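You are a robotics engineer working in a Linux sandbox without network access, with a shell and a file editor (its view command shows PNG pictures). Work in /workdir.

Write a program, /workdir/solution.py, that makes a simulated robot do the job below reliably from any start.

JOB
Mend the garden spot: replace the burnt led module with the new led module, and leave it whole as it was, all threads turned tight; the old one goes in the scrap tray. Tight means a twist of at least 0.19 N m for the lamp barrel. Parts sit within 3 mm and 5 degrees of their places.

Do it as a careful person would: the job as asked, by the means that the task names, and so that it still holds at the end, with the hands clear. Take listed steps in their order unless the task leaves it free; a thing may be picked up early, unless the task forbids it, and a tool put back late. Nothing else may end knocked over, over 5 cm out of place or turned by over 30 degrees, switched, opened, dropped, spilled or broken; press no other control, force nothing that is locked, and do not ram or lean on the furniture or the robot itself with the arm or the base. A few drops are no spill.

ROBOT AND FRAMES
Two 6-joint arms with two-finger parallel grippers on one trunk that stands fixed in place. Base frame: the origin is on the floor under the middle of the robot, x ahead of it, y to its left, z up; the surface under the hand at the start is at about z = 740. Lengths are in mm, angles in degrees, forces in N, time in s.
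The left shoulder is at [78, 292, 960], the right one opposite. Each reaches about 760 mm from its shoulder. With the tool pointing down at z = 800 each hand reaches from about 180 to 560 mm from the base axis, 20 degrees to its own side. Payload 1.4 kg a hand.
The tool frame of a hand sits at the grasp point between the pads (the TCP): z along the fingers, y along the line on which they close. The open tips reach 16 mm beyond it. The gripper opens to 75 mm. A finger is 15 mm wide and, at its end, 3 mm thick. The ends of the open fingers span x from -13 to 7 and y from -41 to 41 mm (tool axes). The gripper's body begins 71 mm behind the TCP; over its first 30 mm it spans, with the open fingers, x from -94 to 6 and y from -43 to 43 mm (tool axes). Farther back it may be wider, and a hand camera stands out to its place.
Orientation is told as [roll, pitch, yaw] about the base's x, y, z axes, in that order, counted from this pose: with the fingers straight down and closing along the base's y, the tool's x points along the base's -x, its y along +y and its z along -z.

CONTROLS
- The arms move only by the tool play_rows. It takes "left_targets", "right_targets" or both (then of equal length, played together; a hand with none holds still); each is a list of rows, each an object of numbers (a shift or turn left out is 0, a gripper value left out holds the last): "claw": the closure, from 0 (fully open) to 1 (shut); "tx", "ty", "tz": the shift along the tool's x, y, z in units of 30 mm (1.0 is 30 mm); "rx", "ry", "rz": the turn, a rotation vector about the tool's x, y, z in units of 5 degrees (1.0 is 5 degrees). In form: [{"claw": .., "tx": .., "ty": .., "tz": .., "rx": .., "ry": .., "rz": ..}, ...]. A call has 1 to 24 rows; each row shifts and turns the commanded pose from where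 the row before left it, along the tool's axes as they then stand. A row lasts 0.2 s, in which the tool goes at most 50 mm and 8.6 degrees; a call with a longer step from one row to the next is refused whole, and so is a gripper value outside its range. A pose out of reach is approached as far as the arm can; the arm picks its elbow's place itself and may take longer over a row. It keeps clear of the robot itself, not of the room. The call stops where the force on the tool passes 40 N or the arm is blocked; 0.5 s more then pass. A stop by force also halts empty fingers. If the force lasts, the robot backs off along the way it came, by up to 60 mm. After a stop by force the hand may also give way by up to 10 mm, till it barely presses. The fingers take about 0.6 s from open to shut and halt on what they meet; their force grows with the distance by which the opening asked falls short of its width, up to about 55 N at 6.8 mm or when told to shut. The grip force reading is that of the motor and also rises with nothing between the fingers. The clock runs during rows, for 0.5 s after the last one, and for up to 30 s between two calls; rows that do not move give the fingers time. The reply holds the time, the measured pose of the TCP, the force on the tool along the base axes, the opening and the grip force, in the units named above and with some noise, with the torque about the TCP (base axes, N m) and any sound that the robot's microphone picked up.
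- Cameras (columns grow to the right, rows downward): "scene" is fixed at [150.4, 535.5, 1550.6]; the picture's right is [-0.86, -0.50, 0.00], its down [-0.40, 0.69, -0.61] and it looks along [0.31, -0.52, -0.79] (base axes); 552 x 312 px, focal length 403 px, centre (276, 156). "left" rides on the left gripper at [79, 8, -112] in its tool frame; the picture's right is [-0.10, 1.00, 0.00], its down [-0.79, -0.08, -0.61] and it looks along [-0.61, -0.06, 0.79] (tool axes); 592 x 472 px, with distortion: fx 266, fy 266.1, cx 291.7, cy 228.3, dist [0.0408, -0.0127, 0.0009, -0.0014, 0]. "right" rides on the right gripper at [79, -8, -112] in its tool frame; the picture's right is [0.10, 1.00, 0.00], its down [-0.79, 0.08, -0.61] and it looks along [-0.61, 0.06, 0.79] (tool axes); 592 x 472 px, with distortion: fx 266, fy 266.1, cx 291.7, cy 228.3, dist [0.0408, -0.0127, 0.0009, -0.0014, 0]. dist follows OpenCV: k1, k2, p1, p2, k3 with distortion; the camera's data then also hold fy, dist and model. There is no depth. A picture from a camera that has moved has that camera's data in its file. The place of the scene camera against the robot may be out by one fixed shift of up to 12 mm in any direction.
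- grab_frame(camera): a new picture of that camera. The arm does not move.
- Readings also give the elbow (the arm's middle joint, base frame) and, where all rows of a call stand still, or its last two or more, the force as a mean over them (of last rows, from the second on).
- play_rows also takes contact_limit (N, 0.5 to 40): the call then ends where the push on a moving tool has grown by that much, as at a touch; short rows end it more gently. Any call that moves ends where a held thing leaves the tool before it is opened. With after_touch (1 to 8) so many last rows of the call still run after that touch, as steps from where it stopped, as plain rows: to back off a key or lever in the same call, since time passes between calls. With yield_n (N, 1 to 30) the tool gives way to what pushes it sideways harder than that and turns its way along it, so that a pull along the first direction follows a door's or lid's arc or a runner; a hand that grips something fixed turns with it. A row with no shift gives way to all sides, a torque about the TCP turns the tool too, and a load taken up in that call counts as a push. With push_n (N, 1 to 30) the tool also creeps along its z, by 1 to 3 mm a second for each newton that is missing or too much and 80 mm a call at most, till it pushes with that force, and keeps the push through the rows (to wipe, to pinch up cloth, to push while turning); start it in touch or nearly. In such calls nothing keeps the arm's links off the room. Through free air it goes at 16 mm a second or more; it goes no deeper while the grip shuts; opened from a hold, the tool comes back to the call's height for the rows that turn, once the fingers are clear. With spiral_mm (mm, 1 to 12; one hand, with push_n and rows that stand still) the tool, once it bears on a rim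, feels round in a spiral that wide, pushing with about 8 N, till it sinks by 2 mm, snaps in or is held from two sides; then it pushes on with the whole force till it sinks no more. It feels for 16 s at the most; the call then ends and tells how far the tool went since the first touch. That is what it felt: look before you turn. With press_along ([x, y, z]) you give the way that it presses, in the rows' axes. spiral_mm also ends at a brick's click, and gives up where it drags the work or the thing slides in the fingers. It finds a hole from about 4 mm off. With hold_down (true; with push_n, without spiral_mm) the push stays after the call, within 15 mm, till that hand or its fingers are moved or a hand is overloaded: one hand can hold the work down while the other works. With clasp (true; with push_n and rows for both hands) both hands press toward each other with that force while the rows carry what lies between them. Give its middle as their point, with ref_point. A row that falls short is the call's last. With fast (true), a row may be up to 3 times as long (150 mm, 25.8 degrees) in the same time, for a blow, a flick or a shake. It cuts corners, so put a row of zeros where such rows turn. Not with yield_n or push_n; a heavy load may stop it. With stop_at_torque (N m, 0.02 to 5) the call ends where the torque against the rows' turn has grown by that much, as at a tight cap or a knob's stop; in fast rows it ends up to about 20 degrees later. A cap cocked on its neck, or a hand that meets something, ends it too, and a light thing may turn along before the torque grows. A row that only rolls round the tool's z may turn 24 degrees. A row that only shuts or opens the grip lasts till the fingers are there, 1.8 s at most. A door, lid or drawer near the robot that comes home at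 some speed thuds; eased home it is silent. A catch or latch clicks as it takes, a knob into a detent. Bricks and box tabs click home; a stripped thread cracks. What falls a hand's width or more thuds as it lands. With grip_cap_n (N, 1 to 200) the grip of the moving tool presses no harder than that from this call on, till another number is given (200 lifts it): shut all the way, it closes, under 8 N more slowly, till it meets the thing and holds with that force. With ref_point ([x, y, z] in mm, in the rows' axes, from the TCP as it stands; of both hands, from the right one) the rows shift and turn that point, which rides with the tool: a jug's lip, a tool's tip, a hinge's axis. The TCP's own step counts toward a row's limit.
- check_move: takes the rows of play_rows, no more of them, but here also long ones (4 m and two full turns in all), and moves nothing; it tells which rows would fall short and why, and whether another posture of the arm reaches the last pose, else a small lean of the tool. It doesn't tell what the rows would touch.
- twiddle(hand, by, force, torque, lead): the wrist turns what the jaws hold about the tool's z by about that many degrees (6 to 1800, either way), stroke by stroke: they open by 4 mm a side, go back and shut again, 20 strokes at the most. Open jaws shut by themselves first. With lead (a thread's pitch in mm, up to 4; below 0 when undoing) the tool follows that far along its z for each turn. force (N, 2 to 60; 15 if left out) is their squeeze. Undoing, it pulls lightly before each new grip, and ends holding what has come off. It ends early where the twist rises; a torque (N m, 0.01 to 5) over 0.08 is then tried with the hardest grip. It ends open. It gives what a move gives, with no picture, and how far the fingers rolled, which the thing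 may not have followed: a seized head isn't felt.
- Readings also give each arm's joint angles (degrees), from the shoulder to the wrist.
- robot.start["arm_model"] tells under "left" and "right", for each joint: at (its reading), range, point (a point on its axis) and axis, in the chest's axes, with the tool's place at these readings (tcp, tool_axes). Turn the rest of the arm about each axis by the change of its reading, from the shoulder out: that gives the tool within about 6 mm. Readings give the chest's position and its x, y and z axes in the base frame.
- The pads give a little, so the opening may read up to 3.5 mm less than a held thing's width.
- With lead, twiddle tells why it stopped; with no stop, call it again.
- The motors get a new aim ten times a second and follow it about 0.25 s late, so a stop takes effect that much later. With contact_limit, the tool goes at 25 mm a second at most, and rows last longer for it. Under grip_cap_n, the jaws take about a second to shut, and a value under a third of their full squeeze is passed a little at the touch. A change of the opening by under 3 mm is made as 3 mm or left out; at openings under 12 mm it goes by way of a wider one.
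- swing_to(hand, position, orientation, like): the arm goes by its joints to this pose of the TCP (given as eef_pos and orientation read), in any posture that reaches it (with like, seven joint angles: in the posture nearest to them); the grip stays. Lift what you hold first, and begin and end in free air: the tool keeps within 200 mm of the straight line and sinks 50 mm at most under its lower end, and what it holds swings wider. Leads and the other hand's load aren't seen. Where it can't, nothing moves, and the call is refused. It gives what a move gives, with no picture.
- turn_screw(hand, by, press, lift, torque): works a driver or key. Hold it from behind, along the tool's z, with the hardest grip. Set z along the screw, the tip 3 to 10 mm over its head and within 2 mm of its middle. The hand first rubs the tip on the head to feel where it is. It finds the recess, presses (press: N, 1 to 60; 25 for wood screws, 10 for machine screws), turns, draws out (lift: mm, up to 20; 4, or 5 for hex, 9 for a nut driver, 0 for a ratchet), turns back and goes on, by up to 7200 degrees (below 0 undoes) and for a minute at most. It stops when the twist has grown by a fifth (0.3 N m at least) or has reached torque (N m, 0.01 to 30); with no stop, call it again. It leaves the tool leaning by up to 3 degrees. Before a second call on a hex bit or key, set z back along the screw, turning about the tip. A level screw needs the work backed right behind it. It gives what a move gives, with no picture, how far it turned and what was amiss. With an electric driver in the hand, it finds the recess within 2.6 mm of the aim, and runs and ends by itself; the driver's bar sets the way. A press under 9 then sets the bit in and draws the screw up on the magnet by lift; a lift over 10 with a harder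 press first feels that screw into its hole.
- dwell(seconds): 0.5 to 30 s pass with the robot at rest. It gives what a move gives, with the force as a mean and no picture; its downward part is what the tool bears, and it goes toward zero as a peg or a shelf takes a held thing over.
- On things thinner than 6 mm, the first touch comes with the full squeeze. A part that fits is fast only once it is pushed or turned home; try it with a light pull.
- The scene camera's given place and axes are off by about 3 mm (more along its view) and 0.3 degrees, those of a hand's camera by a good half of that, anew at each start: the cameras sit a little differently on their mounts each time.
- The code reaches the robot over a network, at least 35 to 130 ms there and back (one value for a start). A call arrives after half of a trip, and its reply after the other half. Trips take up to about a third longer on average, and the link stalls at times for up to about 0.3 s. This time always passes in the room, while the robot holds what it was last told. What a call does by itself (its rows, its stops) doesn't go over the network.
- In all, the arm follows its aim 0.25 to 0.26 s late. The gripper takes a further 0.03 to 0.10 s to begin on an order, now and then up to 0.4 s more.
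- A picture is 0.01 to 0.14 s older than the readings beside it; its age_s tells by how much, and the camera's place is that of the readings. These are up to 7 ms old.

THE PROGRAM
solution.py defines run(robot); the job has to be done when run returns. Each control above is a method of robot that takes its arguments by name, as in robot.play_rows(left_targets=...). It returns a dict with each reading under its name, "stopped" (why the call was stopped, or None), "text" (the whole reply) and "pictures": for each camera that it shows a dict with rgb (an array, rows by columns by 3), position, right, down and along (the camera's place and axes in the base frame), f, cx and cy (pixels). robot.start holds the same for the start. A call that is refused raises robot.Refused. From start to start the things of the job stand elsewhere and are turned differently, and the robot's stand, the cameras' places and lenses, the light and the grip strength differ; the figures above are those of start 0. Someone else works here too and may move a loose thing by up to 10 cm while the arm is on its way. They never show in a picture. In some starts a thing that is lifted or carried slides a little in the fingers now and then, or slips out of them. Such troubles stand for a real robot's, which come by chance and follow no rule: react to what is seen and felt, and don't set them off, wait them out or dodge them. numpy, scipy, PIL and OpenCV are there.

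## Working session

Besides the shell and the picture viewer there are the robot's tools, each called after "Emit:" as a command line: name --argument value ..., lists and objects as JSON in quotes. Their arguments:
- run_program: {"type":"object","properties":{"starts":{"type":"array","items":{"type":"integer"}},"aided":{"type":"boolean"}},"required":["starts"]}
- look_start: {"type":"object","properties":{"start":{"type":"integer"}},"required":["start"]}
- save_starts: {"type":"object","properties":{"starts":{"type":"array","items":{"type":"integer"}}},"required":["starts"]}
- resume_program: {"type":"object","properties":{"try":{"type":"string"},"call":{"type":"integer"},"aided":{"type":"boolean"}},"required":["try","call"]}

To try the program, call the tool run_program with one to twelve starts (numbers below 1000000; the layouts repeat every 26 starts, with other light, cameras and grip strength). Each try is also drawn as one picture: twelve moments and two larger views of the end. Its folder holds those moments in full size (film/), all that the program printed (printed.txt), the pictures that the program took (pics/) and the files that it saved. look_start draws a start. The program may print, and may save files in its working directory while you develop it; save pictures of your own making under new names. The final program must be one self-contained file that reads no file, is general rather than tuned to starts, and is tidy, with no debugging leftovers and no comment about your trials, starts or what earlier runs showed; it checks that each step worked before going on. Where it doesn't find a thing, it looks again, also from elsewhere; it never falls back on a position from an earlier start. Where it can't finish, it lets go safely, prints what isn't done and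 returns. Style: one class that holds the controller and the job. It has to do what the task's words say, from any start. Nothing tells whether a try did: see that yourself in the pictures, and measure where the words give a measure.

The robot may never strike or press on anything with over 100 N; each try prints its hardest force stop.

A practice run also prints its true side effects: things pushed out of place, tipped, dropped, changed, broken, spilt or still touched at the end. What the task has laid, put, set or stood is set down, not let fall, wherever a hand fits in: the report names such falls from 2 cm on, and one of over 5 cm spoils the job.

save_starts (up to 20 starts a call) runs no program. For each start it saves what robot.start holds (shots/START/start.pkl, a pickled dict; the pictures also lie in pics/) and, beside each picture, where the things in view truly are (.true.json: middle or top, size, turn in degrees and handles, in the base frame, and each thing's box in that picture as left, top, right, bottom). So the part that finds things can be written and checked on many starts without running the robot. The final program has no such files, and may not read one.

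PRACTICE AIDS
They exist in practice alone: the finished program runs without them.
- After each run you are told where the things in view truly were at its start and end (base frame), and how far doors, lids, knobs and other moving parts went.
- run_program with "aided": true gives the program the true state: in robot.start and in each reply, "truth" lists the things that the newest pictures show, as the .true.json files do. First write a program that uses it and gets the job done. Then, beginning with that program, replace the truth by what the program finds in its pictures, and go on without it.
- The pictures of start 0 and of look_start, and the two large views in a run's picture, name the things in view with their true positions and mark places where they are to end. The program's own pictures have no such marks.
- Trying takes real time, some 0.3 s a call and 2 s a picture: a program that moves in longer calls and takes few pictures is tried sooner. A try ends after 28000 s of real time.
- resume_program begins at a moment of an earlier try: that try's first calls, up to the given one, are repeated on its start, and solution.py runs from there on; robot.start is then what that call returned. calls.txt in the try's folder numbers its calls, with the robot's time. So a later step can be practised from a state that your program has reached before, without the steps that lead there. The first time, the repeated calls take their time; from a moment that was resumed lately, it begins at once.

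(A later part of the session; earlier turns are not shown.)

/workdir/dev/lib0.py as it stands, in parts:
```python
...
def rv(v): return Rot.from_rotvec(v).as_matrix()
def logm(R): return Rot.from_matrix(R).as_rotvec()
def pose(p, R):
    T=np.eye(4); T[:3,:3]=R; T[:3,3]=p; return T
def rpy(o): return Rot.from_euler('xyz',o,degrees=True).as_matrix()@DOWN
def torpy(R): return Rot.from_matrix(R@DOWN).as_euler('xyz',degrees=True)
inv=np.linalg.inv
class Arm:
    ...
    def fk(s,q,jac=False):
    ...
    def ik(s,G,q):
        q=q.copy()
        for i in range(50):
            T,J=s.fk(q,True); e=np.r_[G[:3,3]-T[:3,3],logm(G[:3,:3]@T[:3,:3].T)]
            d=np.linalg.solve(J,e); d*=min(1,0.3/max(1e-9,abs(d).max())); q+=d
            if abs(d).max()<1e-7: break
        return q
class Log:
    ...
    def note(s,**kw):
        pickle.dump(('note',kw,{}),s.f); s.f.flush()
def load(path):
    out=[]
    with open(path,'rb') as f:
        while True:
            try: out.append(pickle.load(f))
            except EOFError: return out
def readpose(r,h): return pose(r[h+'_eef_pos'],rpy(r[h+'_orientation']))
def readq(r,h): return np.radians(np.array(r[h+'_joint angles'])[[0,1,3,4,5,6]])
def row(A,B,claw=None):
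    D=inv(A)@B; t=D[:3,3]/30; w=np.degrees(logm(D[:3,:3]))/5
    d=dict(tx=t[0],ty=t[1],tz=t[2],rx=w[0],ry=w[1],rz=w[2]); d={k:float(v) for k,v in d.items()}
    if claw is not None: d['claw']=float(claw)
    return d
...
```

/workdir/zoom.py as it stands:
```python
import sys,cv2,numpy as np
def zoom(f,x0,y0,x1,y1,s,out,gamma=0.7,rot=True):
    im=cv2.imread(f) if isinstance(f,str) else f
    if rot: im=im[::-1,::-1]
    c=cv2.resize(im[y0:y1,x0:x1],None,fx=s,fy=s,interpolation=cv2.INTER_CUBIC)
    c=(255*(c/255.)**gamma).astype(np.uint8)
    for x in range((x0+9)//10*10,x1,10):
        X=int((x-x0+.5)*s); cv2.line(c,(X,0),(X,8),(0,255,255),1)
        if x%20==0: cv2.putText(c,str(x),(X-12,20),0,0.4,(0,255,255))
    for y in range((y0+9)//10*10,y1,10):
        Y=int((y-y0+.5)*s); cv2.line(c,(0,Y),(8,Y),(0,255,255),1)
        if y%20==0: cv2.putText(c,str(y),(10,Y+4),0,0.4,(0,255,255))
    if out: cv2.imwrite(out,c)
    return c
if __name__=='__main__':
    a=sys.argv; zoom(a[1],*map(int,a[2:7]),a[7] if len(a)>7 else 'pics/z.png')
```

View /workdir/pics/a.png

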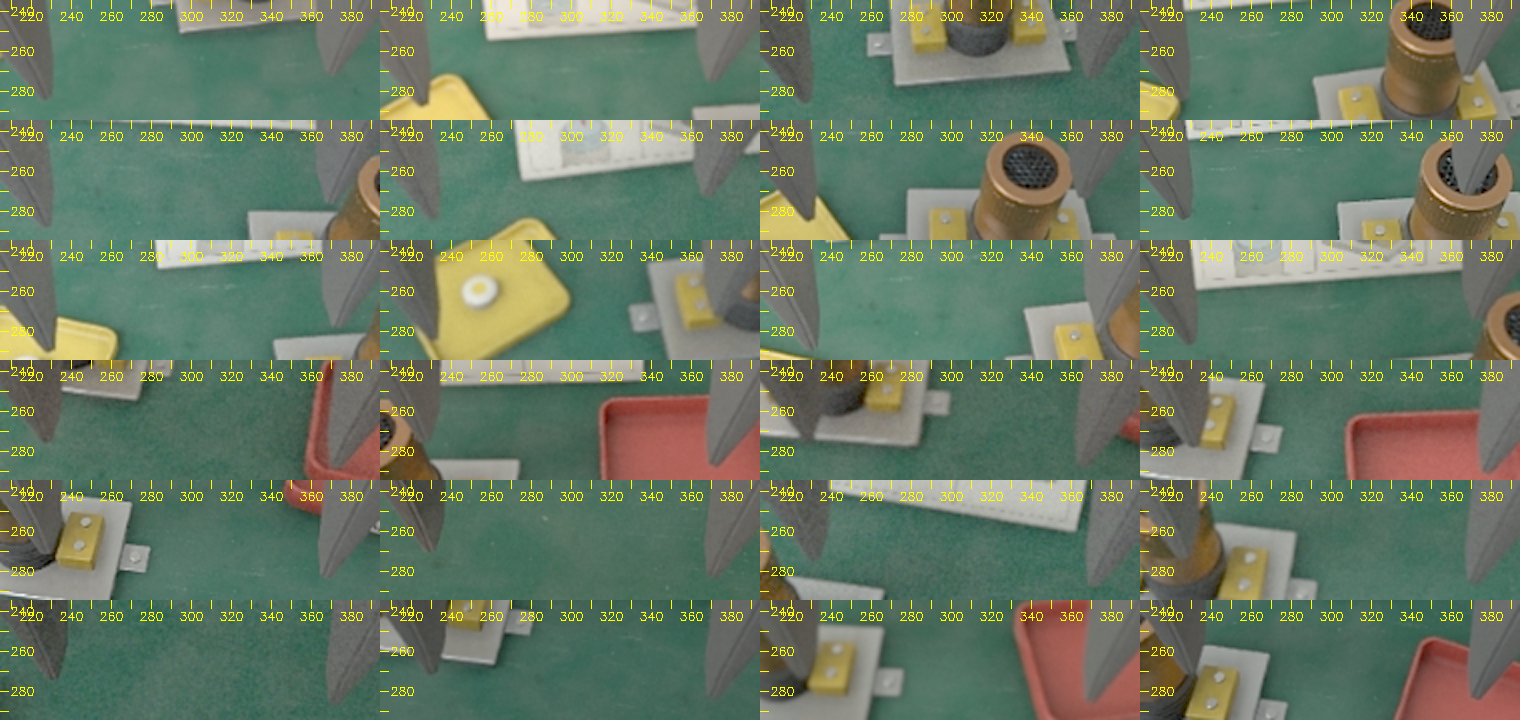

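```bash
cd /workdir/dev; cat > a3.py <<'EOF'
from lib0 import *
import cv2
L=load('../runs/007_start3/log.pkl'); st=L[0][2]; p=st['pictures']['left']
T=pose(p['position'],np.array([p['right'],p['down'],p['along']]).T); M=inv(readpose(st,'left'))@T
print(M, np.degrees(logm(M[:3,:3])))
K=np.array([[p['f'],0,p['cx']],[0,p['fy'],p['cy']],[0,0,1]])
def ray(u,v):
    n=cv2.undistortPoints(np.array([[[591.-u,471.-v]]]),K,p['dist'])[0,0]; return M[:3,:3]@np.r_[n,1]
def ony(u,v,y): d=ray(u,v); return M[:3,3]+d*(y-M[1,3])/d[1]
def onx(u,v,x): d=ray(u,v); return M[:3,3]+d*(x-M[0,3])/d[0]
def tri(a,b,dy):
    A=np.array([ray(*a),-ray(*b)]).T; s=np.linalg.lstsq(A,np.array([0,dy,0]),rcond=None)[0]; return M[:3,3]+ray(*a)*s[0]
print('tip',tri((226,284),(296,277),37.5),tri((368,272),(298,277),-37.5))
print('inner +',[ony(*q,37.5) for q in [(213,155),(218,200),(224,240),(229,270)]])
print('inner -',[ony(*q,-37.5) for q in [(364,115),(362,200),(361,240),(362,257)]])
print('near +',tri((172.5,183),(244.5,177),23.5),'near -',tri((417,167),(349,170),-23.5))
print('corner',tri((78,143),(162,134),23.5),tri((489,143),(418,148),-23.5),tri((430,146),(357,150.5),-23.5), tri((288,145),(366,137),23.5))
for q in [(97,163),(115,192),(200,255),(222,283),(455,183),(420,217),(385,250),(372,270)]: print(q,onx(*q,6),onx(*q,0),onx(*q,-5))
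EOF
python3 a3.py; cd ..; python3 zoom.py shots/1/pics/000_scene.png 190 170 360 312 6 pics/a.png; python3 -c "
import sys,cv2
from zoom import zoom
zoom('shots/10/pics/000_scene.png',200,0,370,110,7,'pics/a.png',0.5,False)"
```

```text
[[  -0.1    -0.79   -0.61   78.83]
 [   1.     -0.08   -0.06    7.81]
 [   0.     -0.61    0.79 -112.11]
 [   0.      0.      0.      1.  ]] [-28.43 -31.41  91.7 ]
tip [ 5.75 39.85 13.75] [  7.8  -36.03  10.14]
inner + [array([-34.1 ,  37.5 , -37.82]), array([-19.39,  37.5 , -23.09]), array([-7.97, 37.5 , -6.47]), array([ 0.61, 37.5 ,  8.31])]
inner - [array([-51.05, -37.5 , -44.4 ]), array([-26.84, -37.5 ,  -9.4 ]), array([-13.9 , -37.5 ,  10.08]), array([ -6.36, -37.5 ,  16.66])]
near + [  5.59  42.56 -54.31] near - [  6.27 -39.69 -55.22]
corner [  3.25  63.8  -68.17] [  5.12 -61.52 -61.84] [  6.24 -41.05 -63.  ] [  7.39   4.22 -67.13]
(97, 163) [  6.    60.59 -63.29] [  0.    64.94 -59.27] [ -5.    68.56 -55.92]
(115, 192) [  6.    61.41 -52.22] [  0.    65.83 -47.29] [ -5.    69.51 -43.18]
(200, 255) [  6.    45.32 -14.17] [ 0.   48.41 -6.11] [-5.   50.99  0.62]
(222, 283) [ 6.   41.52 11.93] [ 0.   44.29 22.14] [-5.   46.61 30.66]
(455, 183) [  6.   -57.23 -46.53] [  0.   -62.59 -41.13] [ -5.   -67.06 -36.63]
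(420, 217) [  6.   -50.59 -29.01] [  0.   -55.4  -22.16] [ -5.   -59.41 -16.45]
(385, 250) [  6.   -41.45  -6.58] [  0.   -45.51   2.11] [ -5.   -48.89   9.36]
(372, 270) [  6.   -38.98  11.45] [  0.   -42.83  21.63] [ -5.   -46.04  30.12]
```

View /workdir/pics/a.png

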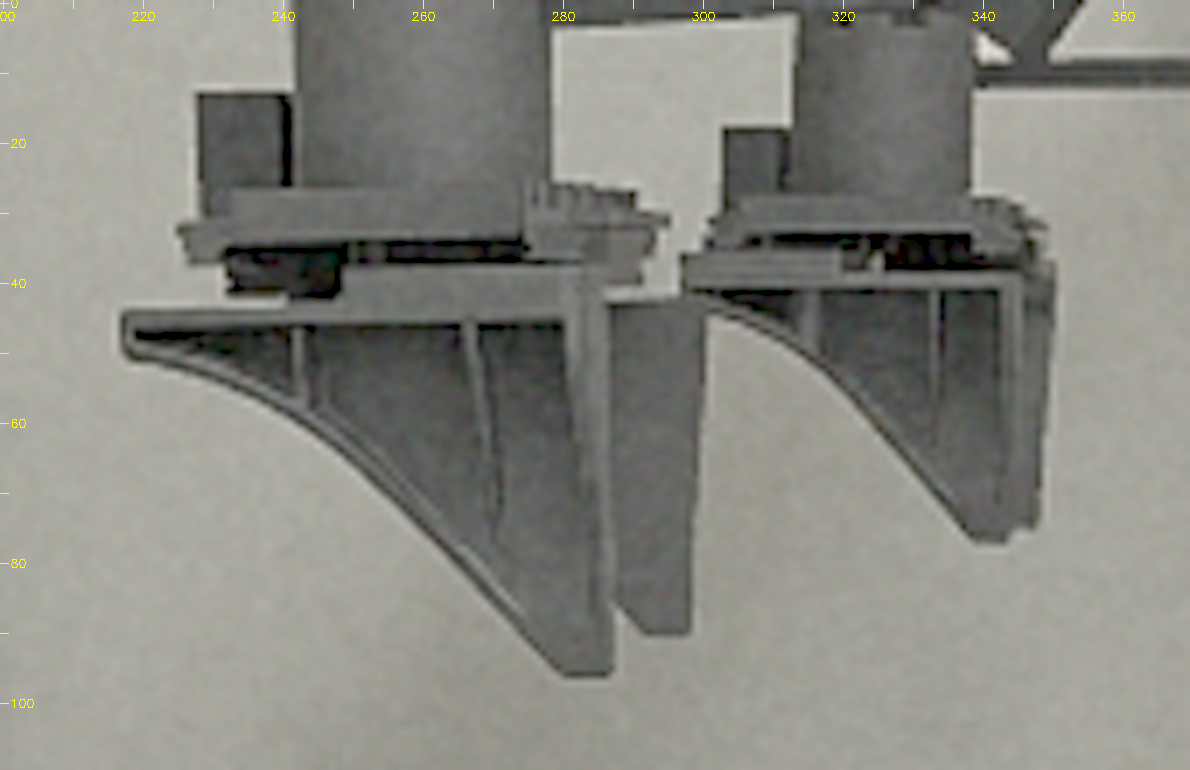

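```bash
cd /workdir/dev; cat > vis0.py <<'EOF'
import cv2
from scipy.ndimage import gaussian_filter1d
from scipy.spatial import ConvexHull
COLOUR = {
 'table':[(45,85,68),(170,170,158)], 'plate':[(135,135,130)], 'plate side':[(60,80,70)], 'clamp':[(155,130,45)],
 'screw':[(145,145,140)], 'body':[(60,62,62)], 'barrel top':[(115,75,45)], 'barrel':[(80,60,28)], 'louvre':[(25,25,25)],
 'hand':[(55,55,53)]}
def box(x,y0,y1): return np.array([[x,y0],[x,y1],[-x,y1],[-x,y0]],float)
def ring(r,x=0,y=0): return np.array([x,y,r],float)
def fixture(P):
    out=[(box(P['a'],-P['b'],P['b']),0,P['hp'],'plate','plate side'),(ring(P['rb']),P['hp'],P['hbody'],'body','body')]
    for s in (-1,1):
        out+=[(box(P['c'],*sorted([s*P['d1'],s*P['d2']])),P['hp'],P['hb'],'clamp','clamp'),(box(P['g'],*sorted([s*P['b'],s*P['k']])),0,P['ht'],'plate','plate side')]
        out+=[(ring(P['rs'],x,s*P['f']),P['hb'],P['hs'],'screw','screw') for x in (-P['e'],P['e'])]
    return out
def barrel(P): return [(ring(P['R']),52,122,'barrel top','barrel'),(ring(P['ri']),121.9,122.05,'louvre','louvre')]
P0=dict(a=50,b=75,hp=11,c=21.5,d1=31,d2=59,hb=28,e=11.4,f=47.3,hs=32,g=12,k=99,ht=3,rs=4,rb=30,hbody=52,R=26.7,ri=18)
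def project(pic,X):
    x,y=X[...,0]/X[...,2],X[...,1]/X[...,2]; k1,k2,p1,p2,k3=pic.get('dist',np.zeros(5)); r=np.minimum(x*x+y*y,3); g=1+r*(k1+r*(k2+r*k3))
    return np.stack([pic['f']*(x*g+2*p1*x*y+p2*(r+2*x*x))+pic['cx'],pic.get('fy',pic['f'])*(y*g+p1*(r+2*y*y)+2*p2*x*y)+pic['cy']],-1)
def apply(T,X): return X@T[:3,:3].T+T[:3,3]
def unit(v): return v/np.maximum(np.linalg.norm(v,axis=-1,keepdims=True),1e-12)
def twist(d): return pose(d[:3],rv(d[3:]))
def hit_planes(o,D,N,d):
    den=D@N.T; num=-(N@o+d); t=num/np.where(abs(den)<1e-9,1e-9,den)
    tin=np.where(den<0,t,-np.inf); return tin.max(1),np.where(den>=0,t,np.inf).min(1)
def hit_prism(o,D,outline,z0,z1):
    a0,a1=hit_planes(o,D,np.array([[0,0,1.],[0,0,-1]]),np.array([-z1,z0]))
    if outline.ndim==1:
        c=o[:2]-outline[:2]; A=(D[:,:2]**2).sum(1)+1e-12; B=D[:,:2]@c; disc=B*B-A*(c@c-outline[2]**2); s=np.sqrt(np.maximum(disc,0))
        b0=np.where(disc>0,(-B-s)/A,np.inf); b1=(-B+s)/A
    else:
        e=np.roll(outline,-1,0)-outline; N=np.c_[e[:,1],-e[:,0],np.zeros(len(e))]
        b0,b1=hit_planes(o,D,N,-(N[:,:2]*outline).sum(1))
    t=np.maximum(a0,b0)
    return np.where((t<np.minimum(a1,b1))&(t>0),t,np.inf),a0>b0
def hand_hulls(gap):
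    g=gap/2; out=[]
    for s in (-1,1):
        out.append([(7,s*(g-.5),16),(-7,s*(g-.5),17),(7,s*(g+4),15),(7,s*g,-70),(-72,s*g,-70),(7,s*(g+28),-62),(-60,s*(g+20),-70)])
    out.append([(x,y,z) for x in (-90,9) for y in (-70,70) for z in (-170,-62)])
    return [ConvexHull(np.array(v,float)).equations for v in out]
def cast(bodies,hulls,mount,D):
    depth=np.full(len(D),np.inf); who=np.full((len(D),2),-1); mat=np.full(len(D),'table',dtype=object)
    for i,(T,prisms) in enumerate(bodies):
        o=inv(T)[:3,3]; Dl=D@T[:3,:3]
        for j,(outline,z0,z1,top,side) in enumerate(prisms):
            t,cap=hit_prism(o,Dl,outline,z0,z1); k=t<depth
            depth[k]=t[k]; who[k]=i,j; mat[k&cap]=top; mat[k&~cap]=side
    for E in hulls:
        a,b=hit_planes(mount[:3,3],D@mount[:3,:3].T,E[:,:3],E[:,3]); k=(a<b)&(a>0)&(a<depth)
        depth[k]=a[k]; who[k]=-2; mat[k]='hand'
    return depth,who,mat
def contour(prism,eye,step):
    outline,z0,z1=prism[:3]
    if outline.ndim==1:
        n=max(10,int(2*np.pi*outline[2]/step)); a=np.arange(n)*2*np.pi/n
        xy=outline[:2]+outline[2]*np.c_[np.cos(a),np.sin(a)]; tan=np.c_[-np.sin(a),np.cos(a)]
        c=eye[:2]-outline[:2]; a=np.arctan2(c[1],c[0])+np.array([-1,1])*np.arccos(min(1,outline[2]/np.linalg.norm(c)))
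        posts=outline[:2]+outline[2]*np.c_[np.cos(a),np.sin(a)]
    else:
        xy=[];tan=[]
        for p,q in zip(outline,np.roll(outline,-1,0)):
            n=max(1,int(np.linalg.norm(q-p)/step)); f=(np.arange(n)+1)/(n+1); xy.append(p+f[:,None]*(q-p)); tan.append(np.tile(unit(q-p),(n,1)))
        xy=np.vstack(xy);tan=np.vstack(tan);posts=outline
    n=int((z1-z0)/step)-1; zs=z0+(z1-z0)*(np.arange(max(n,0))+1)/(n+1 if n>0 else 1)
    X=[np.c_[xy,np.full(len(xy),z)] for z in ((z1,z0) if z1-z0>1 else (z1,))]; Tn=[np.c_[tan,np.zeros(len(xy))]]*len(X)
    X.append(np.array([[*p,z] for p in posts for z in zs]).reshape(-1,3)); Tn.append(np.tile([0,0,1.],(len(X[-1]),1)))
    return np.vstack(X),np.vstack(Tn)
def visible_edges(pic,bodies,i,hulls,mount,step=2.5):
    T,prisms=bodies[i]; eye=inv(T)[:3,3]
    parts=[contour(p,eye,step) for p in prisms]
    X=np.vstack([p[0] for p in parts]); Tn=np.vstack([p[1] for p in parts]); J=np.concatenate([np.full(len(p[0]),j) for j,p in enumerate(parts)])
    Xc=apply(T,X); Tc=Tn@T[:3,:3].T; side=unit(np.cross(Xc,Tc))*Xc[:,2:]/pic['f']
    uv=project(pic,Xc); H,W=pic['rgb'].shape[:2]
    ok=(Xc[:,2]>20)&(uv[:,0]>5)&(uv[:,0]<W-6)&(uv[:,1]>5)&(uv[:,1]<H-6)
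    X,Tn,J,Xc,side=X[ok],Tn[ok],J[ok],Xc[ok],side[ok]; n=len(X)
    depth,who,mat=cast(bodies,hulls,mount,np.vstack([Xc+k*side for k in (0,-.3,.3,-2.5,2.5)]))
    depth=depth.reshape(5,n); who=who.reshape(5,n,2); mat=mat.reshape(5,n)
    own=(who[...,0]==i)&(who[...,1]==J)
    ok=(depth[0]>1-1./Xc[:,2])&(own[1]|own[2])&(mat[1]!=mat[2])&(mat[1]==mat[3])&(mat[2]==mat[4])
    return X[ok],Tn[ok],mat[1][ok],mat[2][ok],J[ok]
WHITE=np.eye(3)-0.6/3
def contrast(a,b):
    out=[(np.log(np.add(q,12.))-np.log(np.add(p,12.)))@WHITE for p in COLOUR[a] for q in COLOUR[b]]
    return np.array((out*4)[:4])
def find_steps(pic,uv,nrm,want,reach):
    if 'img' not in pic: pic['img']=pic['rgb'].astype(np.float32)
    s=np.arange(-reach-4,reach+4.01,.5); tan=nrm[:,::-1]*[1,-1]
    prof=0
    for k in (-1.3,0,1.3):
        g=((uv+k*tan)[:,None]+s[None,:,None]*nrm[:,None]).astype(np.float32)
        prof=prof+cv2.remap(pic['img'],g[...,0],g[...,1],cv2.INTER_LINEAR,borderMode=cv2.BORDER_REPLICATE)/3
    slope=gaussian_filter1d(prof,1.8,axis=1,order=1)*2
    level=gaussian_filter1d(prof,3,axis=1)+12
    change=(slope/level)@WHITE*3.5
    e=unit(want); along=np.einsum('nsc,nkc->nsk',change,e); best=along.argmax(2); size=along.max(2)
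    cos=size/np.maximum(np.linalg.norm(change,axis=2),1e-6)
    full=np.take_along_axis(np.linalg.norm(want,axis=2),best,1)
    score=np.clip(size/(0.6*full+0.02),0,1.3)*np.clip((cos-.45)/.35,0,1)
    mag=np.linalg.norm(slope@WHITE,axis=2)
    a,b,c=mag[:,:-2],mag[:,1:-1],mag[:,2:]
    peak=(b>=a)&(b>c)&(abs(s[1:-1])<=reach)&(score[:,1:-1]>.2)
    at=s[1:-1]+.25*(a-c)/np.minimum(a-2*b+c,-1e-9)
    return np.where(peak,at,0),np.where(peak,score[:,1:-1],0)
def measure(pic,T,X,Tn,A,B,reach):
    Xc=apply(T,X); Tc=Tn@T[:3,:3].T; uv=project(pic,Xc); t=unit(project(pic,Xc+.1*Tc)-uv); nrm=t[:,::-1]*[1,-1]
    nrm*=np.sign(((project(pic,Xc+.1*unit(np.cross(Xc,Tc)))-uv)*nrm).sum(1))[:,None]
    table={k:contrast(*k) for k in set(zip(A,B))}
    at,score=find_steps(pic,uv,nrm,np.array([table[k] for k in zip(A,B)]),reach)
    return uv,nrm,at,score
def track(pic,bodies,i,hulls,mount,spread,reaches=(12,6,3)):
    bodies=list(bodies); T0,prisms=bodies[i]; d=np.zeros(6); spread=np.array(spread,float); info=np.diag(1/spread**2)
    for reach in reaches:
        T=T0@twist(d); bodies[i]=T,prisms
        X,Tn,A,B,Jp=visible_edges(pic,bodies,i,hulls,mount)
        if len(X)<12: return dict(T=T,share=0,n=0)
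        uv,nrm,at,score=measure(pic,T,X,Tn,A,B,reach)
        eps=np.diag([1e-2]*3+[1e-4]*3)
        J=np.stack([((project(pic,apply(T0@twist(d+e),X))-uv)*nrm).sum(1)/e.sum() for e in eps],1)
        step=np.zeros(6)
        for sig in np.geomspace(reach/2,max(.6,reach/8),8):
            r=at-(J@step)[:,None]; w=score*np.exp(-.5*(r/sig)**2); k=w.argmax(1)[:,None]
            w=np.take_along_axis(w,k,1)[:,0]; z=np.take_along_axis(at,k,1)[:,0]; wt=w/(w+.15)/(1+sig)**2
            Hm=(J.T*wt)@J+info; step=np.linalg.solve(Hm,(J.T*wt)@z-info@d)
        d=d+step
    res=z-J@step; good=(w>.05)&(abs(res)<1.2)
    return dict(T=T0@twist(d),share=good.mean(),n=good.sum(),cov=inv(Hm),X=X,Tn=Tn,A=A,B=B,J=Jp,uv=uv,nrm=nrm,z=z,res=res,good=good,w=w)
def campose(p): return pose(p['position'],Rot.from_matrix(np.array([p['right'],p['down'],p['along']]).T).as_matrix())
def draw(pic,fits,s=3,crop=None):
    im=cv2.resize((255*(pic['rgb'][...,::-1]/255.)**.7).astype(np.uint8),None,fx=s,fy=s,interpolation=cv2.INTER_CUBIC)
    for f in fits:
        if 'X' not in f: continue
        for (u,v),g in zip(project(pic,apply(f['T'],f['X'])),f['good']):
            cv2.circle(im,(int((u+.5)*s),int((v+.5)*s)),1,(255,255,0) if g else (0,0,255),-1)
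    im=im[::-1,::-1]
    if crop: im=im[crop[1]*s:crop[3]*s,crop[0]*s:crop[2]*s]
    return im
EOF
cat lib0.py vis0.py > libv.py
cat > a4.py <<'EOF'
from libv import *
L=load('../runs/007_start3/log.pkl'); O=pose([410,93,740.],np.eye(3)); ims=[]; out=[]
for n,kw,r in L:
    if 'left_eef_pos' in r: last=r
    if n!='grab_frame': continue
    h=kw['camera']; p=r['pictures'][h]; C=campose(p); R=readpose(last,h); M=inv(R)@C
    best=None; t0=time.time()
    for pit in (-6,-3,0,3,6):
      for yaw in (-4,0,4):
        G=R@twist(np.r_[0,0,0,0,np.radians(pit),np.radians(yaw)])
        f=track(p,[(inv(G@M)@O,fixture(P0)+barrel(P0))],0,hand_hulls(last[h+'_finger_gap']),M,[20,20,20,.1,.1,.1],(24,12,6,3,3))
        if best is None or f['n']>best['n']: best=f
    f=best; G=O@inv(f['T'])@inv(M)
    print(h,R[:3,3],f['n'],round(f['share'],2),G[:3,3]-R[:3,3],np.degrees(logm(G[:3,:3]@R[:3,:3].T)),round(time.time()-t0,1))
    ims.append(draw(p,[f],2,(120,160,470,472))); out.append((p,f['T'],M,last[h+'_finger_gap'],R,h))
    if len(ims)==17: break
pickle.dump(out,open('fit7.pkl','wb'))
cv2.imwrite('../pics/a.png',np.vstack([np.hstack([ims[i] for i in k]) for k in ((1,2,6),(8,13,14))]))
EOF
python3 a4.py
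```

```text
left [358.9 120.9 900.4] 498 0.82 [-2.08 -8.83  0.75] [-0.44 -4.09 -3.57] 2.2
left [410.8  92.1 890.6] 364 0.81 [ -2.32 -10.46   0.28] [-0.36 -4.11 -3.8 ] 2.1
left [408.1  94.5 888.7] 370 0.85 [ -1.92 -11.4   -0.13] [-0.02 -4.05 -3.7 ] 2.0
left [398.4  95.1 888.9] 374 0.78 [-3.3  -7.98  0.24] [-0.32 -4.06 -3.72] 2.1
left [392.2  93.4 889.8] 344 0.78 [-1.91 -6.58 -4.88] [-1.22 -4.44 -3.75] 2.0
left [407.4  92.8 888. ] 402 0.85 [-2.47 -8.18  5.33] [ 0.38 -4.21 -2.97] 1.8
left [407.9  92.6 841.4] 433 0.81 [-2.61 -7.8   6.58] [ 0.24 -4.34 -2.88] 2.0
left [410.9  92.5 840.9] 343 0.75 [-2.55 -9.6   0.48] [-0.41 -4.   -3.78] 2.0
left [408.9  93.9 838.4] 466 0.77 [-2.75 -7.4  -0.48] [-0.43 -3.83 -3.69] 2.1
left [411.3  93.7 927.6] 381 0.79 [-2.08 -7.56 -0.43] [-0.34 -4.04 -3.68] 2.0
left [338.3  94.6 898.9] 511 0.87 [-2.99 -9.08  0.31] [-0.71 -3.87 -3.74] 2.1
left [339.7  93.7 801.6] 307 0.87 [-4.06 -9.51  1.88] [-0.54 -3.65 -3.67] 1.8
left [301.9 300.1 949.5] 426 0.82 [-1.05  2.13  2.37] [ 1.4  -3.79 -3.47] 2.1
right [362.4  43.3 900.8] 368 0.85 [ 1.76 -1.66 -1.49] [-1.15  1.59  1.56] 2.0
right [407.5  91.9 887.4] 309 0.76 [ 2.64 -2.53 -6.03] [-1.99  1.77  1.75] 1.7
right [410.5  94.9 892.2] 401 0.78 [ 6.07 -5.25 -4.44] [-1.71  2.02  1.65] 1.9
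right [359.2  38.4 847.7] 316 0.67 [ 1.91 -3.75 -5.23] [-1.14  1.68  1.84] 2.0
```

View /workdir/pics/a.png

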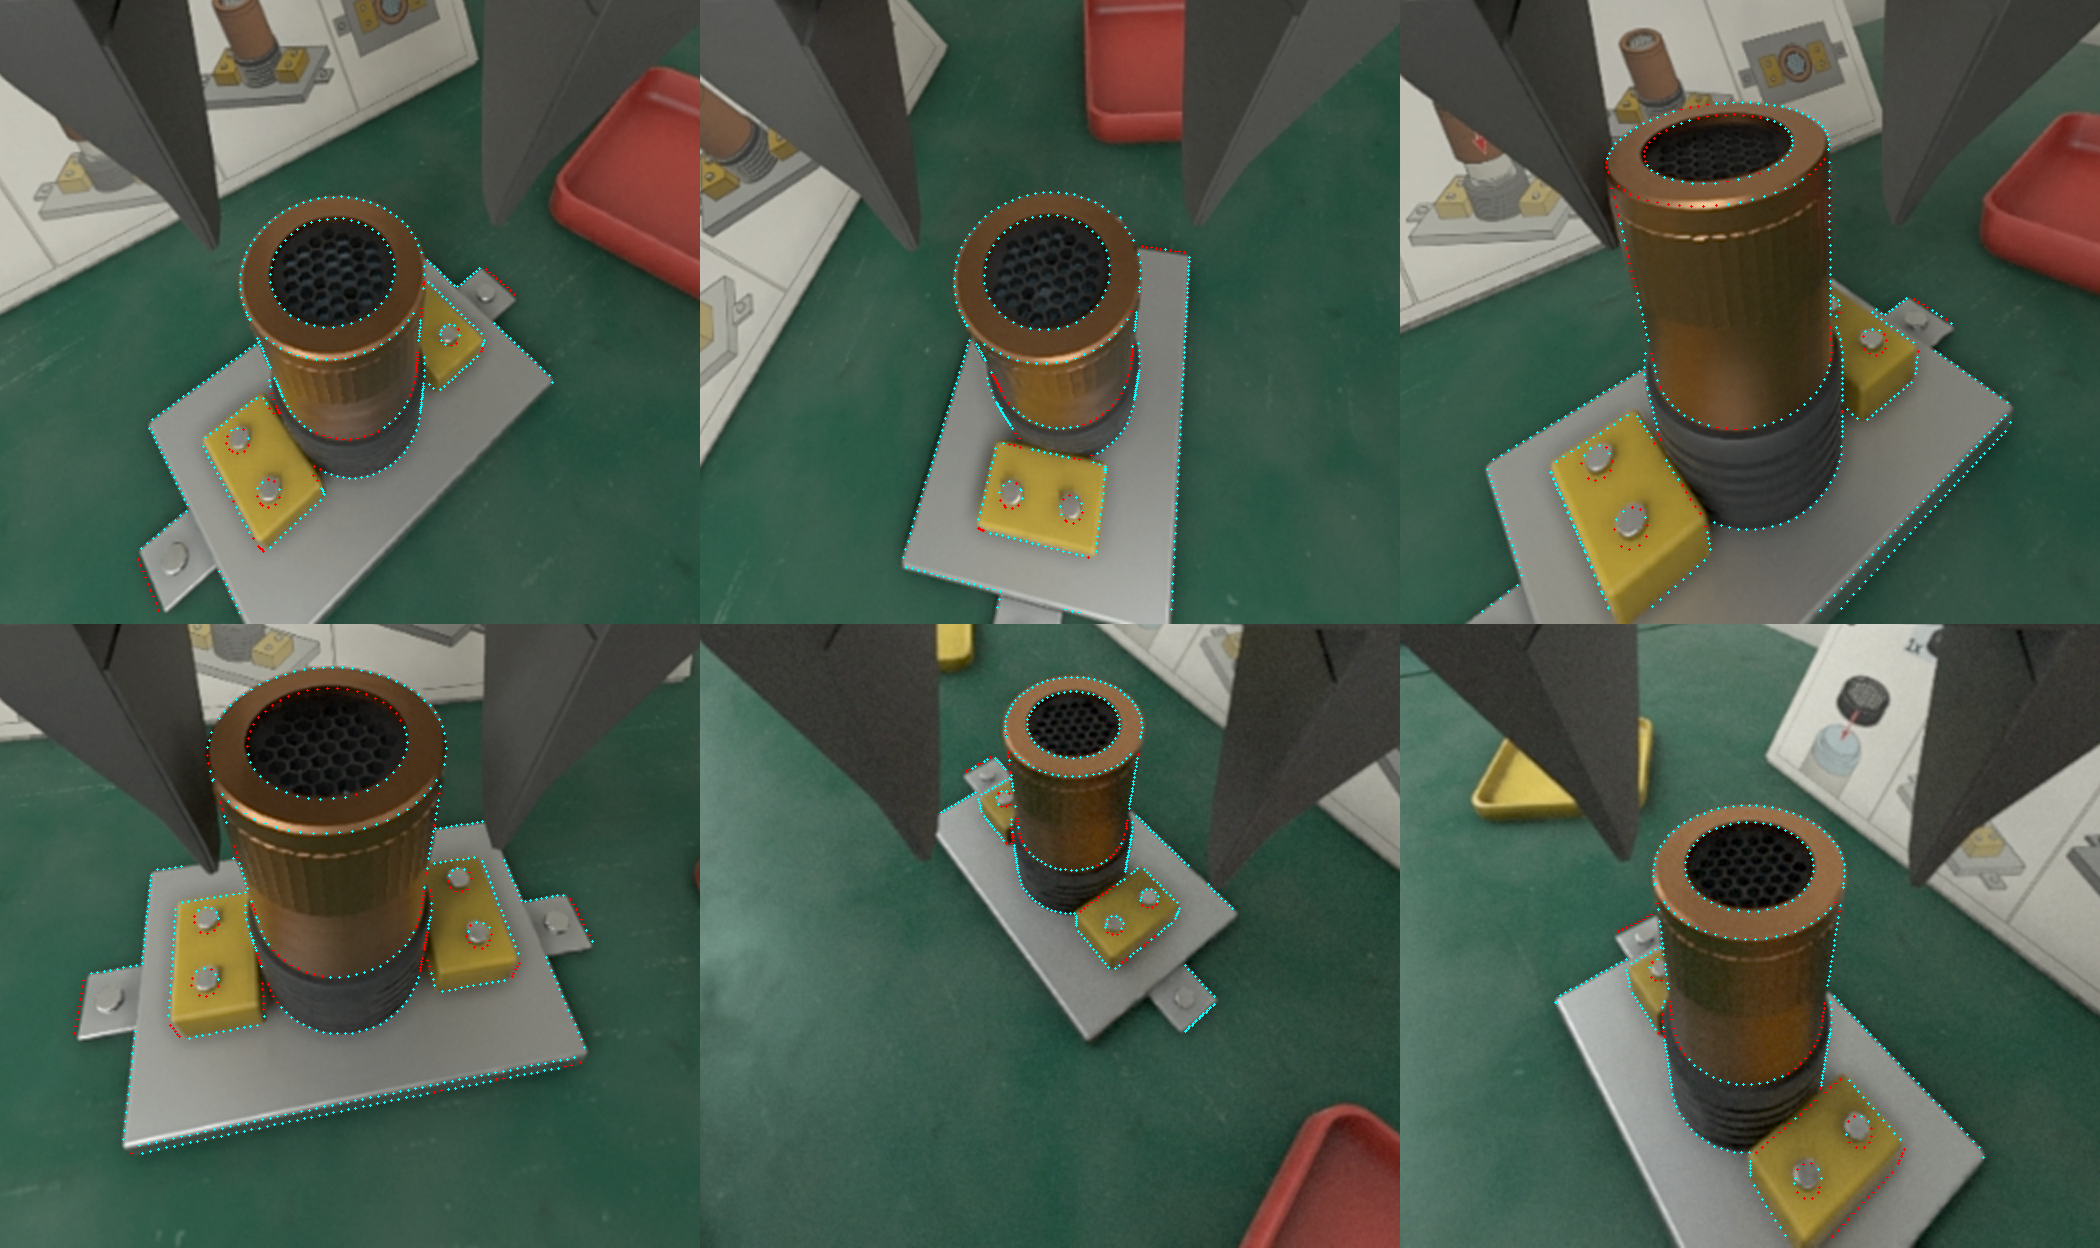

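```bash
cd /workdir/dev; python3 - <<'EOF'
s=open('vis0.py').read()
s=s.replace("'plate','plate side')","'plate','table')")
s=s.replace("X,Tn,J,Xc,side=X[ok],Tn[ok],J[ok],Xc[ok],side[ok]; n=len(X)","idx=np.arange(len(X))[ok]; X,Tn,J,Xc,side=X[ok],Tn[ok],J[ok],Xc[ok],side[ok]; n=len(X)")
s=s.replace("mat[2][ok],J[ok]","mat[2][ok],idx[ok]")
s=s.replace("(ring(P['R']),52,122,'barrel top','barrel'),(ring(P['ri']),121.9,122.05,'louvre','louvre')","(ring(P['R0']),52,P['zk'],'barrel','barrel'),(ring(P['R']),P['zk'],P['zc'],'barrel','barrel'),(ring(P['Rt']),P['zc']-.5,122,'barrel top','barrel top'),(ring(P['ri']),121.9,122.05,'louvre','louvre')")
s=s.replace("R=26.7,ri=18)","R=26.7,ri=18,R0=26,zk=92,zc=120.5,Rt=26)")
open('vis0.py','w').write(s)
EOF
cat lib0.py vis0.py > libv.py
cat > a5.py <<'EOF'
from libv import *
D=pickle.load(open('fit7.pkl','rb')); P=dict(P0); Ts=[d[1] for d in D]
model=lambda P: fixture(P)+barrel(P)
names=[k for k in P if k not in('zk','hbody','zc')]
def allX(P,T): 
    eye=inv(T)[:3,3]; return np.vstack([contour(p,eye,2.5)[0] for p in model(P)])
for it in range(5):
    rows=[];rhs=[];n=len(names)
    P={k:v+1e-4*np.pi for k,v in P.items()}
    for k,(p,_,M,gap,R,h) in enumerate(D):
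        f=track(p,[(Ts[k],model(P))],0,hand_hulls(gap),M,[20,20,20,.1,.1,.1],(3,3)); T=Ts[k]=f['T']
        X,Tn,A,B,idx=visible_edges(p,[(T,model(P))],0,hand_hulls(gap),M)
        uv,nrm,at,sc=measure(p,T,X,Tn,A,B,3); w=sc*np.exp(-.5*(at/1.5)**2); j=w.argmax(1); z=at[np.arange(len(j)),j]; w=w.max(1); w=np.sqrt(w/(w+.15)/(1+(z/.7)**2))
        J=np.zeros((len(X),n+6*len(D)))
        for a,nm in enumerate(names):
            Q=dict(P);Q[nm]+=1e-6; J[:,a]=((project(p,apply(T,allX(Q,T)[idx]))-uv)*nrm).sum(1)/1e-6
        for a in range(6):
            e=np.zeros(6);e[a]=1e-6; J[:,n+6*k+a]=((project(p,apply(T@twist(e),X))-uv)*nrm).sum(1)/1e-6
        rows.append(J*w[:,None]); rhs.append(z*w)
    J=np.vstack(rows);z=np.concatenate(rhs); H=J.T@J+1e-3*np.eye(J.shape[1]); x=np.linalg.solve(H,J.T@z)
    for a,nm in enumerate(names): P[nm]+=x[a]
    for k in range(len(D)): Ts[k]=Ts[k]@twist(x[n+6*k:][:6])
    print(np.std(z),{k:round(float(v),2) for k,v in P.items()})
print(dict(zip(names,(np.sqrt(np.diag(inv(H))[:n])*.4).round(2).tolist())))
L=load('../runs/007_start3/log.pkl'); O=pose([410,93,740.],np.eye(3))
from scipy.optimize import least_squares
arm=Arm(L[0][2],'left'); obs=[(arm.ik(d[4],arm.q0),O@inv(T),d[2]) for d,T in zip(D,Ts) if d[5]=='left']
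def res(x):
    out=[]
    for q,C,M in obs:
        G=arm.fk(q+x[:6])@pose(x[6:9],np.eye(3))@M; G[:3,3]+=x[9:12]; C=C.copy(); C[:3,3]=O[:3,3]+(C[:3,3]-O[:3,3])*(1+x[12])
        E=inv(G@inv(M))@C@inv(M); out.append(np.r_[E[:3,3],np.degrees(logm(E[:3,:3]))*3])
    return np.array(out)
s=least_squares(lambda x:np.r_[res(x).ravel(),x[6:9]/3,x[9:12]/10],np.zeros(13)); print(np.degrees(s.x[:6]),s.x[6:12],s.x[12]*100); print(res(s.x)/[1,1,1,3,3,3])
EOF
python3 a5.py
```

```text
0.35544630715603664 {'a': 49.1, 'b': 73.93, 'hp': 13.0, 'c': 20.91, 'd1': 30.23, 'd2': 57.07, 'hb': 30.95, 'e': 10.95, 'f': 45.78, 'hs': 34.4, 'g': 11.88, 'k': 96.24, 'ht': 5.12, 'rs': 3.48, 'rb': 29.45, 'hbody': 52.0, 'R': 26.74, 'ri': 18.04, 'R0': 25.97, 'zk': 92.0, 'zc': 120.5, 'Rt': 26.17}
0.25054384025752247 {'a': 49.31, 'b': 74.26, 'hp': 12.6, 'c': 20.95, 'd1': 30.29, 'd2': 57.23, 'hb': 30.82, 'e': 10.95, 'f': 45.92, 'hs': 34.22, 'g': 11.94, 'k': 96.4, 'ht': 4.77, 'rs': 3.47, 'rb': 29.57, 'hbody': 52.0, 'R': 27.06, 'ri': 18.17, 'R0': 26.42, 'zk': 92.0, 'zc': 120.5, 'Rt': 26.43}
0.23155210630363274 {'a': 49.49, 'b': 74.53, 'hp': 12.21, 'c': 21.01, 'd1': 30.4, 'd2': 57.41, 'hb': 30.58, 'e': 10.98, 'f': 46.07, 'hs': 33.95, 'g': 11.99, 'k': 96.73, 'ht': 4.38, 'rs': 3.47, 'rb': 29.68, 'hbody': 52.0, 'R': 27.2, 'ri': 18.25, 'R0': 26.66, 'zk': 92.0, 'zc': 120.5, 'Rt': 26.58}
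0.22830720896574283 {'a': 49.58, 'b': 74.67, 'hp': 12.02, 'c': 21.04, 'd1': 30.47, 'd2': 57.5, 'hb': 30.45, 'e': 10.99, 'f': 46.15, 'hs': 33.81, 'g': 12.01, 'k': 96.9, 'ht': 4.17, 'rs': 3.47, 'rb': 29.74, 'hbody': 52.0, 'R': 27.26, 'ri': 18.28, 'R0': 26.77, 'zk': 92.0, 'zc': 120.5, 'Rt': 26.64}
0.22781169157215586 {'a': 49.62, 'b': 74.74, 'hp': 11.92, 'c': 21.06, 'd1': 30.49, 'd2': 57.54, 'hb': 30.38, 'e': 11.0, 'f': 46.18, 'hs': 33.75, 'g': 12.03, 'k': 96.97, 'ht': 4.08, 'rs': 3.47, 'rb': 29.76, 'hbody': 52.0, 'R': 27.28, 'ri': 18.3, 'R0': 26.82, 'zk': 92.0, 'zc': 120.5, 'Rt': 26.66}
{'a': 0.05, 'b': 0.08, 'hp': 0.11, 'c': 0.03, 'd1': 0.04, 'd2': 0.06, 'hb': 0.1, 'e': 0.03, 'f': 0.05, 'hs': 0.11, 'g': 0.03, 'k': 0.11, 'ht': 0.13, 'rs': 0.02, 'rb': 0.03, 'R': 0.04, 'ri': 0.03, 'R0': 0.05, 'Rt': 0.04}
[ 0.67 -0.25  0.32 -4.29  1.62 -3.07] [  0.08  -0.94  -1.98 -17.37  -1.44   0.25] 0.19678484681005134
[[ 0.19 -0.24 -0.1  -0.06 -0.1  -0.04]
 [-0.2  -1.1  -0.3  -0.03  0.05  0.08]
 [ 0.28  0.04  0.49  0.04  0.31 -0.15]
 [ 0.76 -0.37 -0.21 -0.05 -0.12  0.13]
 [-1.12  0.46  0.31  0.1  -0.38 -0.26]
 [ 0.36  0.52  0.18  0.05  0.2  -0.05]
 [-0.49  0.59 -0.35  0.06 -0.02 -0.06]
 [ 0.15 -0.72 -0.35 -0.05 -0.01  0.04]
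 [ 0.39  0.53  0.09 -0.08  0.05  0.01]
 [-0.08  0.54  0.39 -0.1   0.12 -0.03]
 [ 0.21 -0.46  0.27 -0.14 -0.11  0.1 ]
 [-0.67 -0.38 -0.83 -0.05  0.21  0.28]
 [ 0.23  0.48  0.19  0.57 -0.27 -0.06]]
```

```bash
cd /workdir/dev; python3 - <<'EOF'
s=open('vis0.py').read()
import re
s=re.sub(r"P0=dict\(.*\)\n","P0={'a': 49.62, 'b': 74.74, 'hp': 11.92, 'c': 21.06, 'd1': 30.49, 'd2': 57.54, 'hb': 30.38, 'e': 11.0, 'f': 46.18, 'hs': 33.75, 'g': 12.03, 'k': 96.97, 'ht': 4.08, 'rs': 3.47, 'rb': 29.76, 'hbody': 52.0, 'R': 27.28, 'ri': 18.3, 'R0': 26.82, 'zk': 92.0, 'zc': 120.5, 'Rt': 26.66}\n",s,1)
open('vis0.py','w').write(s)
EOF
cat > ctl0.py <<'EOF'
from scipy.optimize import least_squares
class Ctl:
    def __init__(s,robot,O):
        s.r=robot; st=robot.start; s.last=st; s.O=O
        s.arm={h:Arm(st,h) for h in ('left','right')}
        s.cmd={h:readpose(st,h) for h in s.arm}; s.x={h:np.zeros(12) for h in s.arm}; s.obs={h:[] for h in s.arm}
        s.M0={h:inv(readpose(st,h))@campose(st['pictures'][h]) for h in s.arm}
        s.trim={h:np.zeros(6) for h in s.arm}; s.local={h:np.eye(4) for h in s.arm}
    def q(s,h): return s.arm[h].ik(readpose(s.last,h),readq(s.last,h))
    def model(s,h,q,x=None):
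        x=s.x[h] if x is None else x
        G=s.arm[h].fk(q+x[:6]); G[:3,3]+=x[9:12]; return G
    def mount(s,h,x=None):
        x=s.x[h] if x is None else x
        return pose(x[6:9],np.eye(3))@s.M0[h]
    def true(s,h): return s.model(h,s.q(h))@s.local[h]
    def solve(s,h,G,q):
        G=G@inv(s.local[h]); G[:3,3]-=s.x[h][9:12]
        return s.arm[h].ik(G,q+s.x[h][:6])-s.x[h][:6]
    def swing(s,h,G):
        C=s.arm[h].fk(s.solve(h,G,s.q(h)))
        s.last=s.r.swing_to(hand=h,position=C[:3,3].tolist(),orientation=torpy(C[:3,:3]).tolist()); s.cmd[h]=C; s.trim[h]=np.zeros(6); s.goal=G
        s.last=s.r.dwell(seconds=.5)
    def play(s,h,Cs,claw=None,**kw):
        for i in range(0,len(Cs),24):
            rows=[]
            for C in Cs[i:i+24]: rows.append(row(s.cmd[h],C,claw)); s.cmd[h]=C
            s.last=s.r.play_rows(**{h+'_targets':rows},**kw)
            if s.last['stopped']:
                print('STOP',s.last['stopped']); s.cmd[h]=readpose(s.last,h); s.trim[h]=np.zeros(6); break
        return s.last
    def path(s,h,Gs,**kw):
        q=s.q(h); Cs=[]
        for G in Gs: q=s.solve(h,G,q); Cs.append(s.arm[h].fk(q+s.trim[h]))
        s.goal=Gs[-1]
        return s.play(h,Cs,**kw)
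    def move(s,h,G,step=15,**kw):
        A=s.true(h); w=logm(G[:3,:3]@A[:3,:3].T); d=G[:3,3]-A[:3,3]
        n=int(max(np.linalg.norm(d)/step,np.degrees(np.linalg.norm(w))/4))+1
        return s.path(h,[pose(A[:3,3]+d*f,rv(w*f)@A[:3,:3]) for f in (np.arange(n)+1)/n],**kw)
    def err(s,h,G):
        A=s.true(h); return np.r_[A[:3,3]-G[:3,3],np.degrees(logm(A[:3,:3]@G[:3,:3].T))]
    def settle(s,h,G,tol=.7,n=6):
        for i in range(n):
            e=s.err(h,G); print('   settle',e,np.degrees(s.trim[h]))
            if np.linalg.norm(e[:3])<tol and np.linalg.norm(e[3:])<.8: break
            q=s.q(h); s.trim[h]+=.7*(s.solve(h,G,q)-q); s.path(h,[G])
    def grip(s,h,claw,**kw):
        s.last=s.r.play_rows(**{h+'_targets':[{'claw':claw}]+[{}]*3},**kw); print('grip',s.last[h+'_finger_gap'],s.last[h+'_grasp_force'],s.last[h+'_contact_force'])
    def see(s,h,prisms,others=(),wide=False):
        p=s.r.grab_frame(camera=h)['pictures'][h]; M=s.mount(h); R=s.true(h); best=None; hulls=hand_hulls(s.last[h+'_finger_gap'])
        for pit,yaw in ([(a,b) for a in (-5,0,5) for b in (-4,0,4)] if wide else [(0,0)]):
            G=R@twist(np.r_[0,0,0,0,np.radians(pit),np.radians(yaw)])
            f=track(p,[(inv(G@M)@s.O,prisms)]+[(inv(M)@T,pr) for T,pr in others],0,hulls,M,[20,20,20,.1,.1,.1],(24,12,6,3,3) if wide else (10,5,3))
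            if best is None or f['n']>best['n']: best=f
        C=s.O@inv(best['T']); q=s.q(h)
        s.r.note(kind='see',h=h,q=q,T=best['T'],n=best['n'],M=M,gap=s.last[h+'_finger_gap'])
        G=C@inv(M); print('see',s.r.n,h,best['n'],round(best['share'],2),G[:3,3],'surprise',G[:3,3]-R[:3,3],np.degrees(logm(G[:3,:3]@R[:3,:3].T)))
        if best['share']<.5: return p
        s.obs[h].append((q,C))
        def res(x):
            out=[x[:6]/np.radians([1,1,1,4,3,3]),x[6:9]/1,x[9:]/15]
            for q,C in s.obs[h]:
                E=inv(s.model(h,q,x))@C@inv(s.mount(h,x)); out.append(np.r_[E[:3,3]/.6,np.degrees(logm(E[:3,:3]))/.2])
            return np.concatenate(out)
        s.x[h]=least_squares(res,s.x[h]).x; s.local[h]=inv(s.model(h,q))@C@inv(s.mount(h))
        return p
def tool(p,yaw,pitch=0): return pose(p,rpy([0,pitch,yaw]))
def report(r,h): print(r['clock'],r[h+'_eef_pos'],r[h+'_orientation'],'F',r[h+'_contact_force'],'T',r[h+'_torque'],r[h+'_finger_gap'],r[h+'_grasp_force'],r['stopped'],[l for l in r['text'].split('\n') if not l.startswith(('left_','right_','chest','clock','truth'))])
def truth(r): print([(t['name'],t['centre'],t['size'],t['yaw'],t['tilt'],t['foot_top_z']) for t in r.get('truth',[]) if 'centre' in t and 'tray' not in t['name'] and t['name']!='leaflet'])
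EOF
cat > e3.py <<'EOF'
def run(robot):
    robot=Log(robot); c=[t['centre'] for t in robot.start['truth'] if t['name']=='lamp barrel'][0]; O=np.array([c[0],c[1],740.])
    s=Ctl(robot,pose(O,np.eye(3))); h='left'; whole=fixture(P0)+barrel(P0)
    s.swing('right',tool([300,-300,950],0))
    s.swing(h,tool(O+[-50,30,160],-30)); s.see(h,whole,wide=True)
    for d,yaw,pit in [([-40,-20,160],30,0),([-10,30,160],-80,0),([-20,10,155],-30,-20),([0,0,150],-30,0)]:
        s.swing(h,tool(O+d,yaw,pit)); s.see(h,whole)
    G=tool(O+[0,0,103],-30); s.move(h,G); s.settle(h,G); s.see(h,whole); s.settle(h,G)
    s.grip(h,1,grip_cap_n=20); s.see(h,whole)
    for i in range(5):
        r=robot.twiddle(hand=h,by=-360,force=20,lead=-2); s.last=r; report(r,h); s.cmd[h]=readpose(r,h)
        r=robot.grab_frame(camera=h); truth(r)
        if s.last[h+'_finger_gap']<56: break
EOF
cat lib0.py vis0.py > libv.py; cat libv.py ctl0.py e3.py > ../solution.py
```

```text
<stdin>:3: DeprecationWarning: 'count' is passed as positional argument
```

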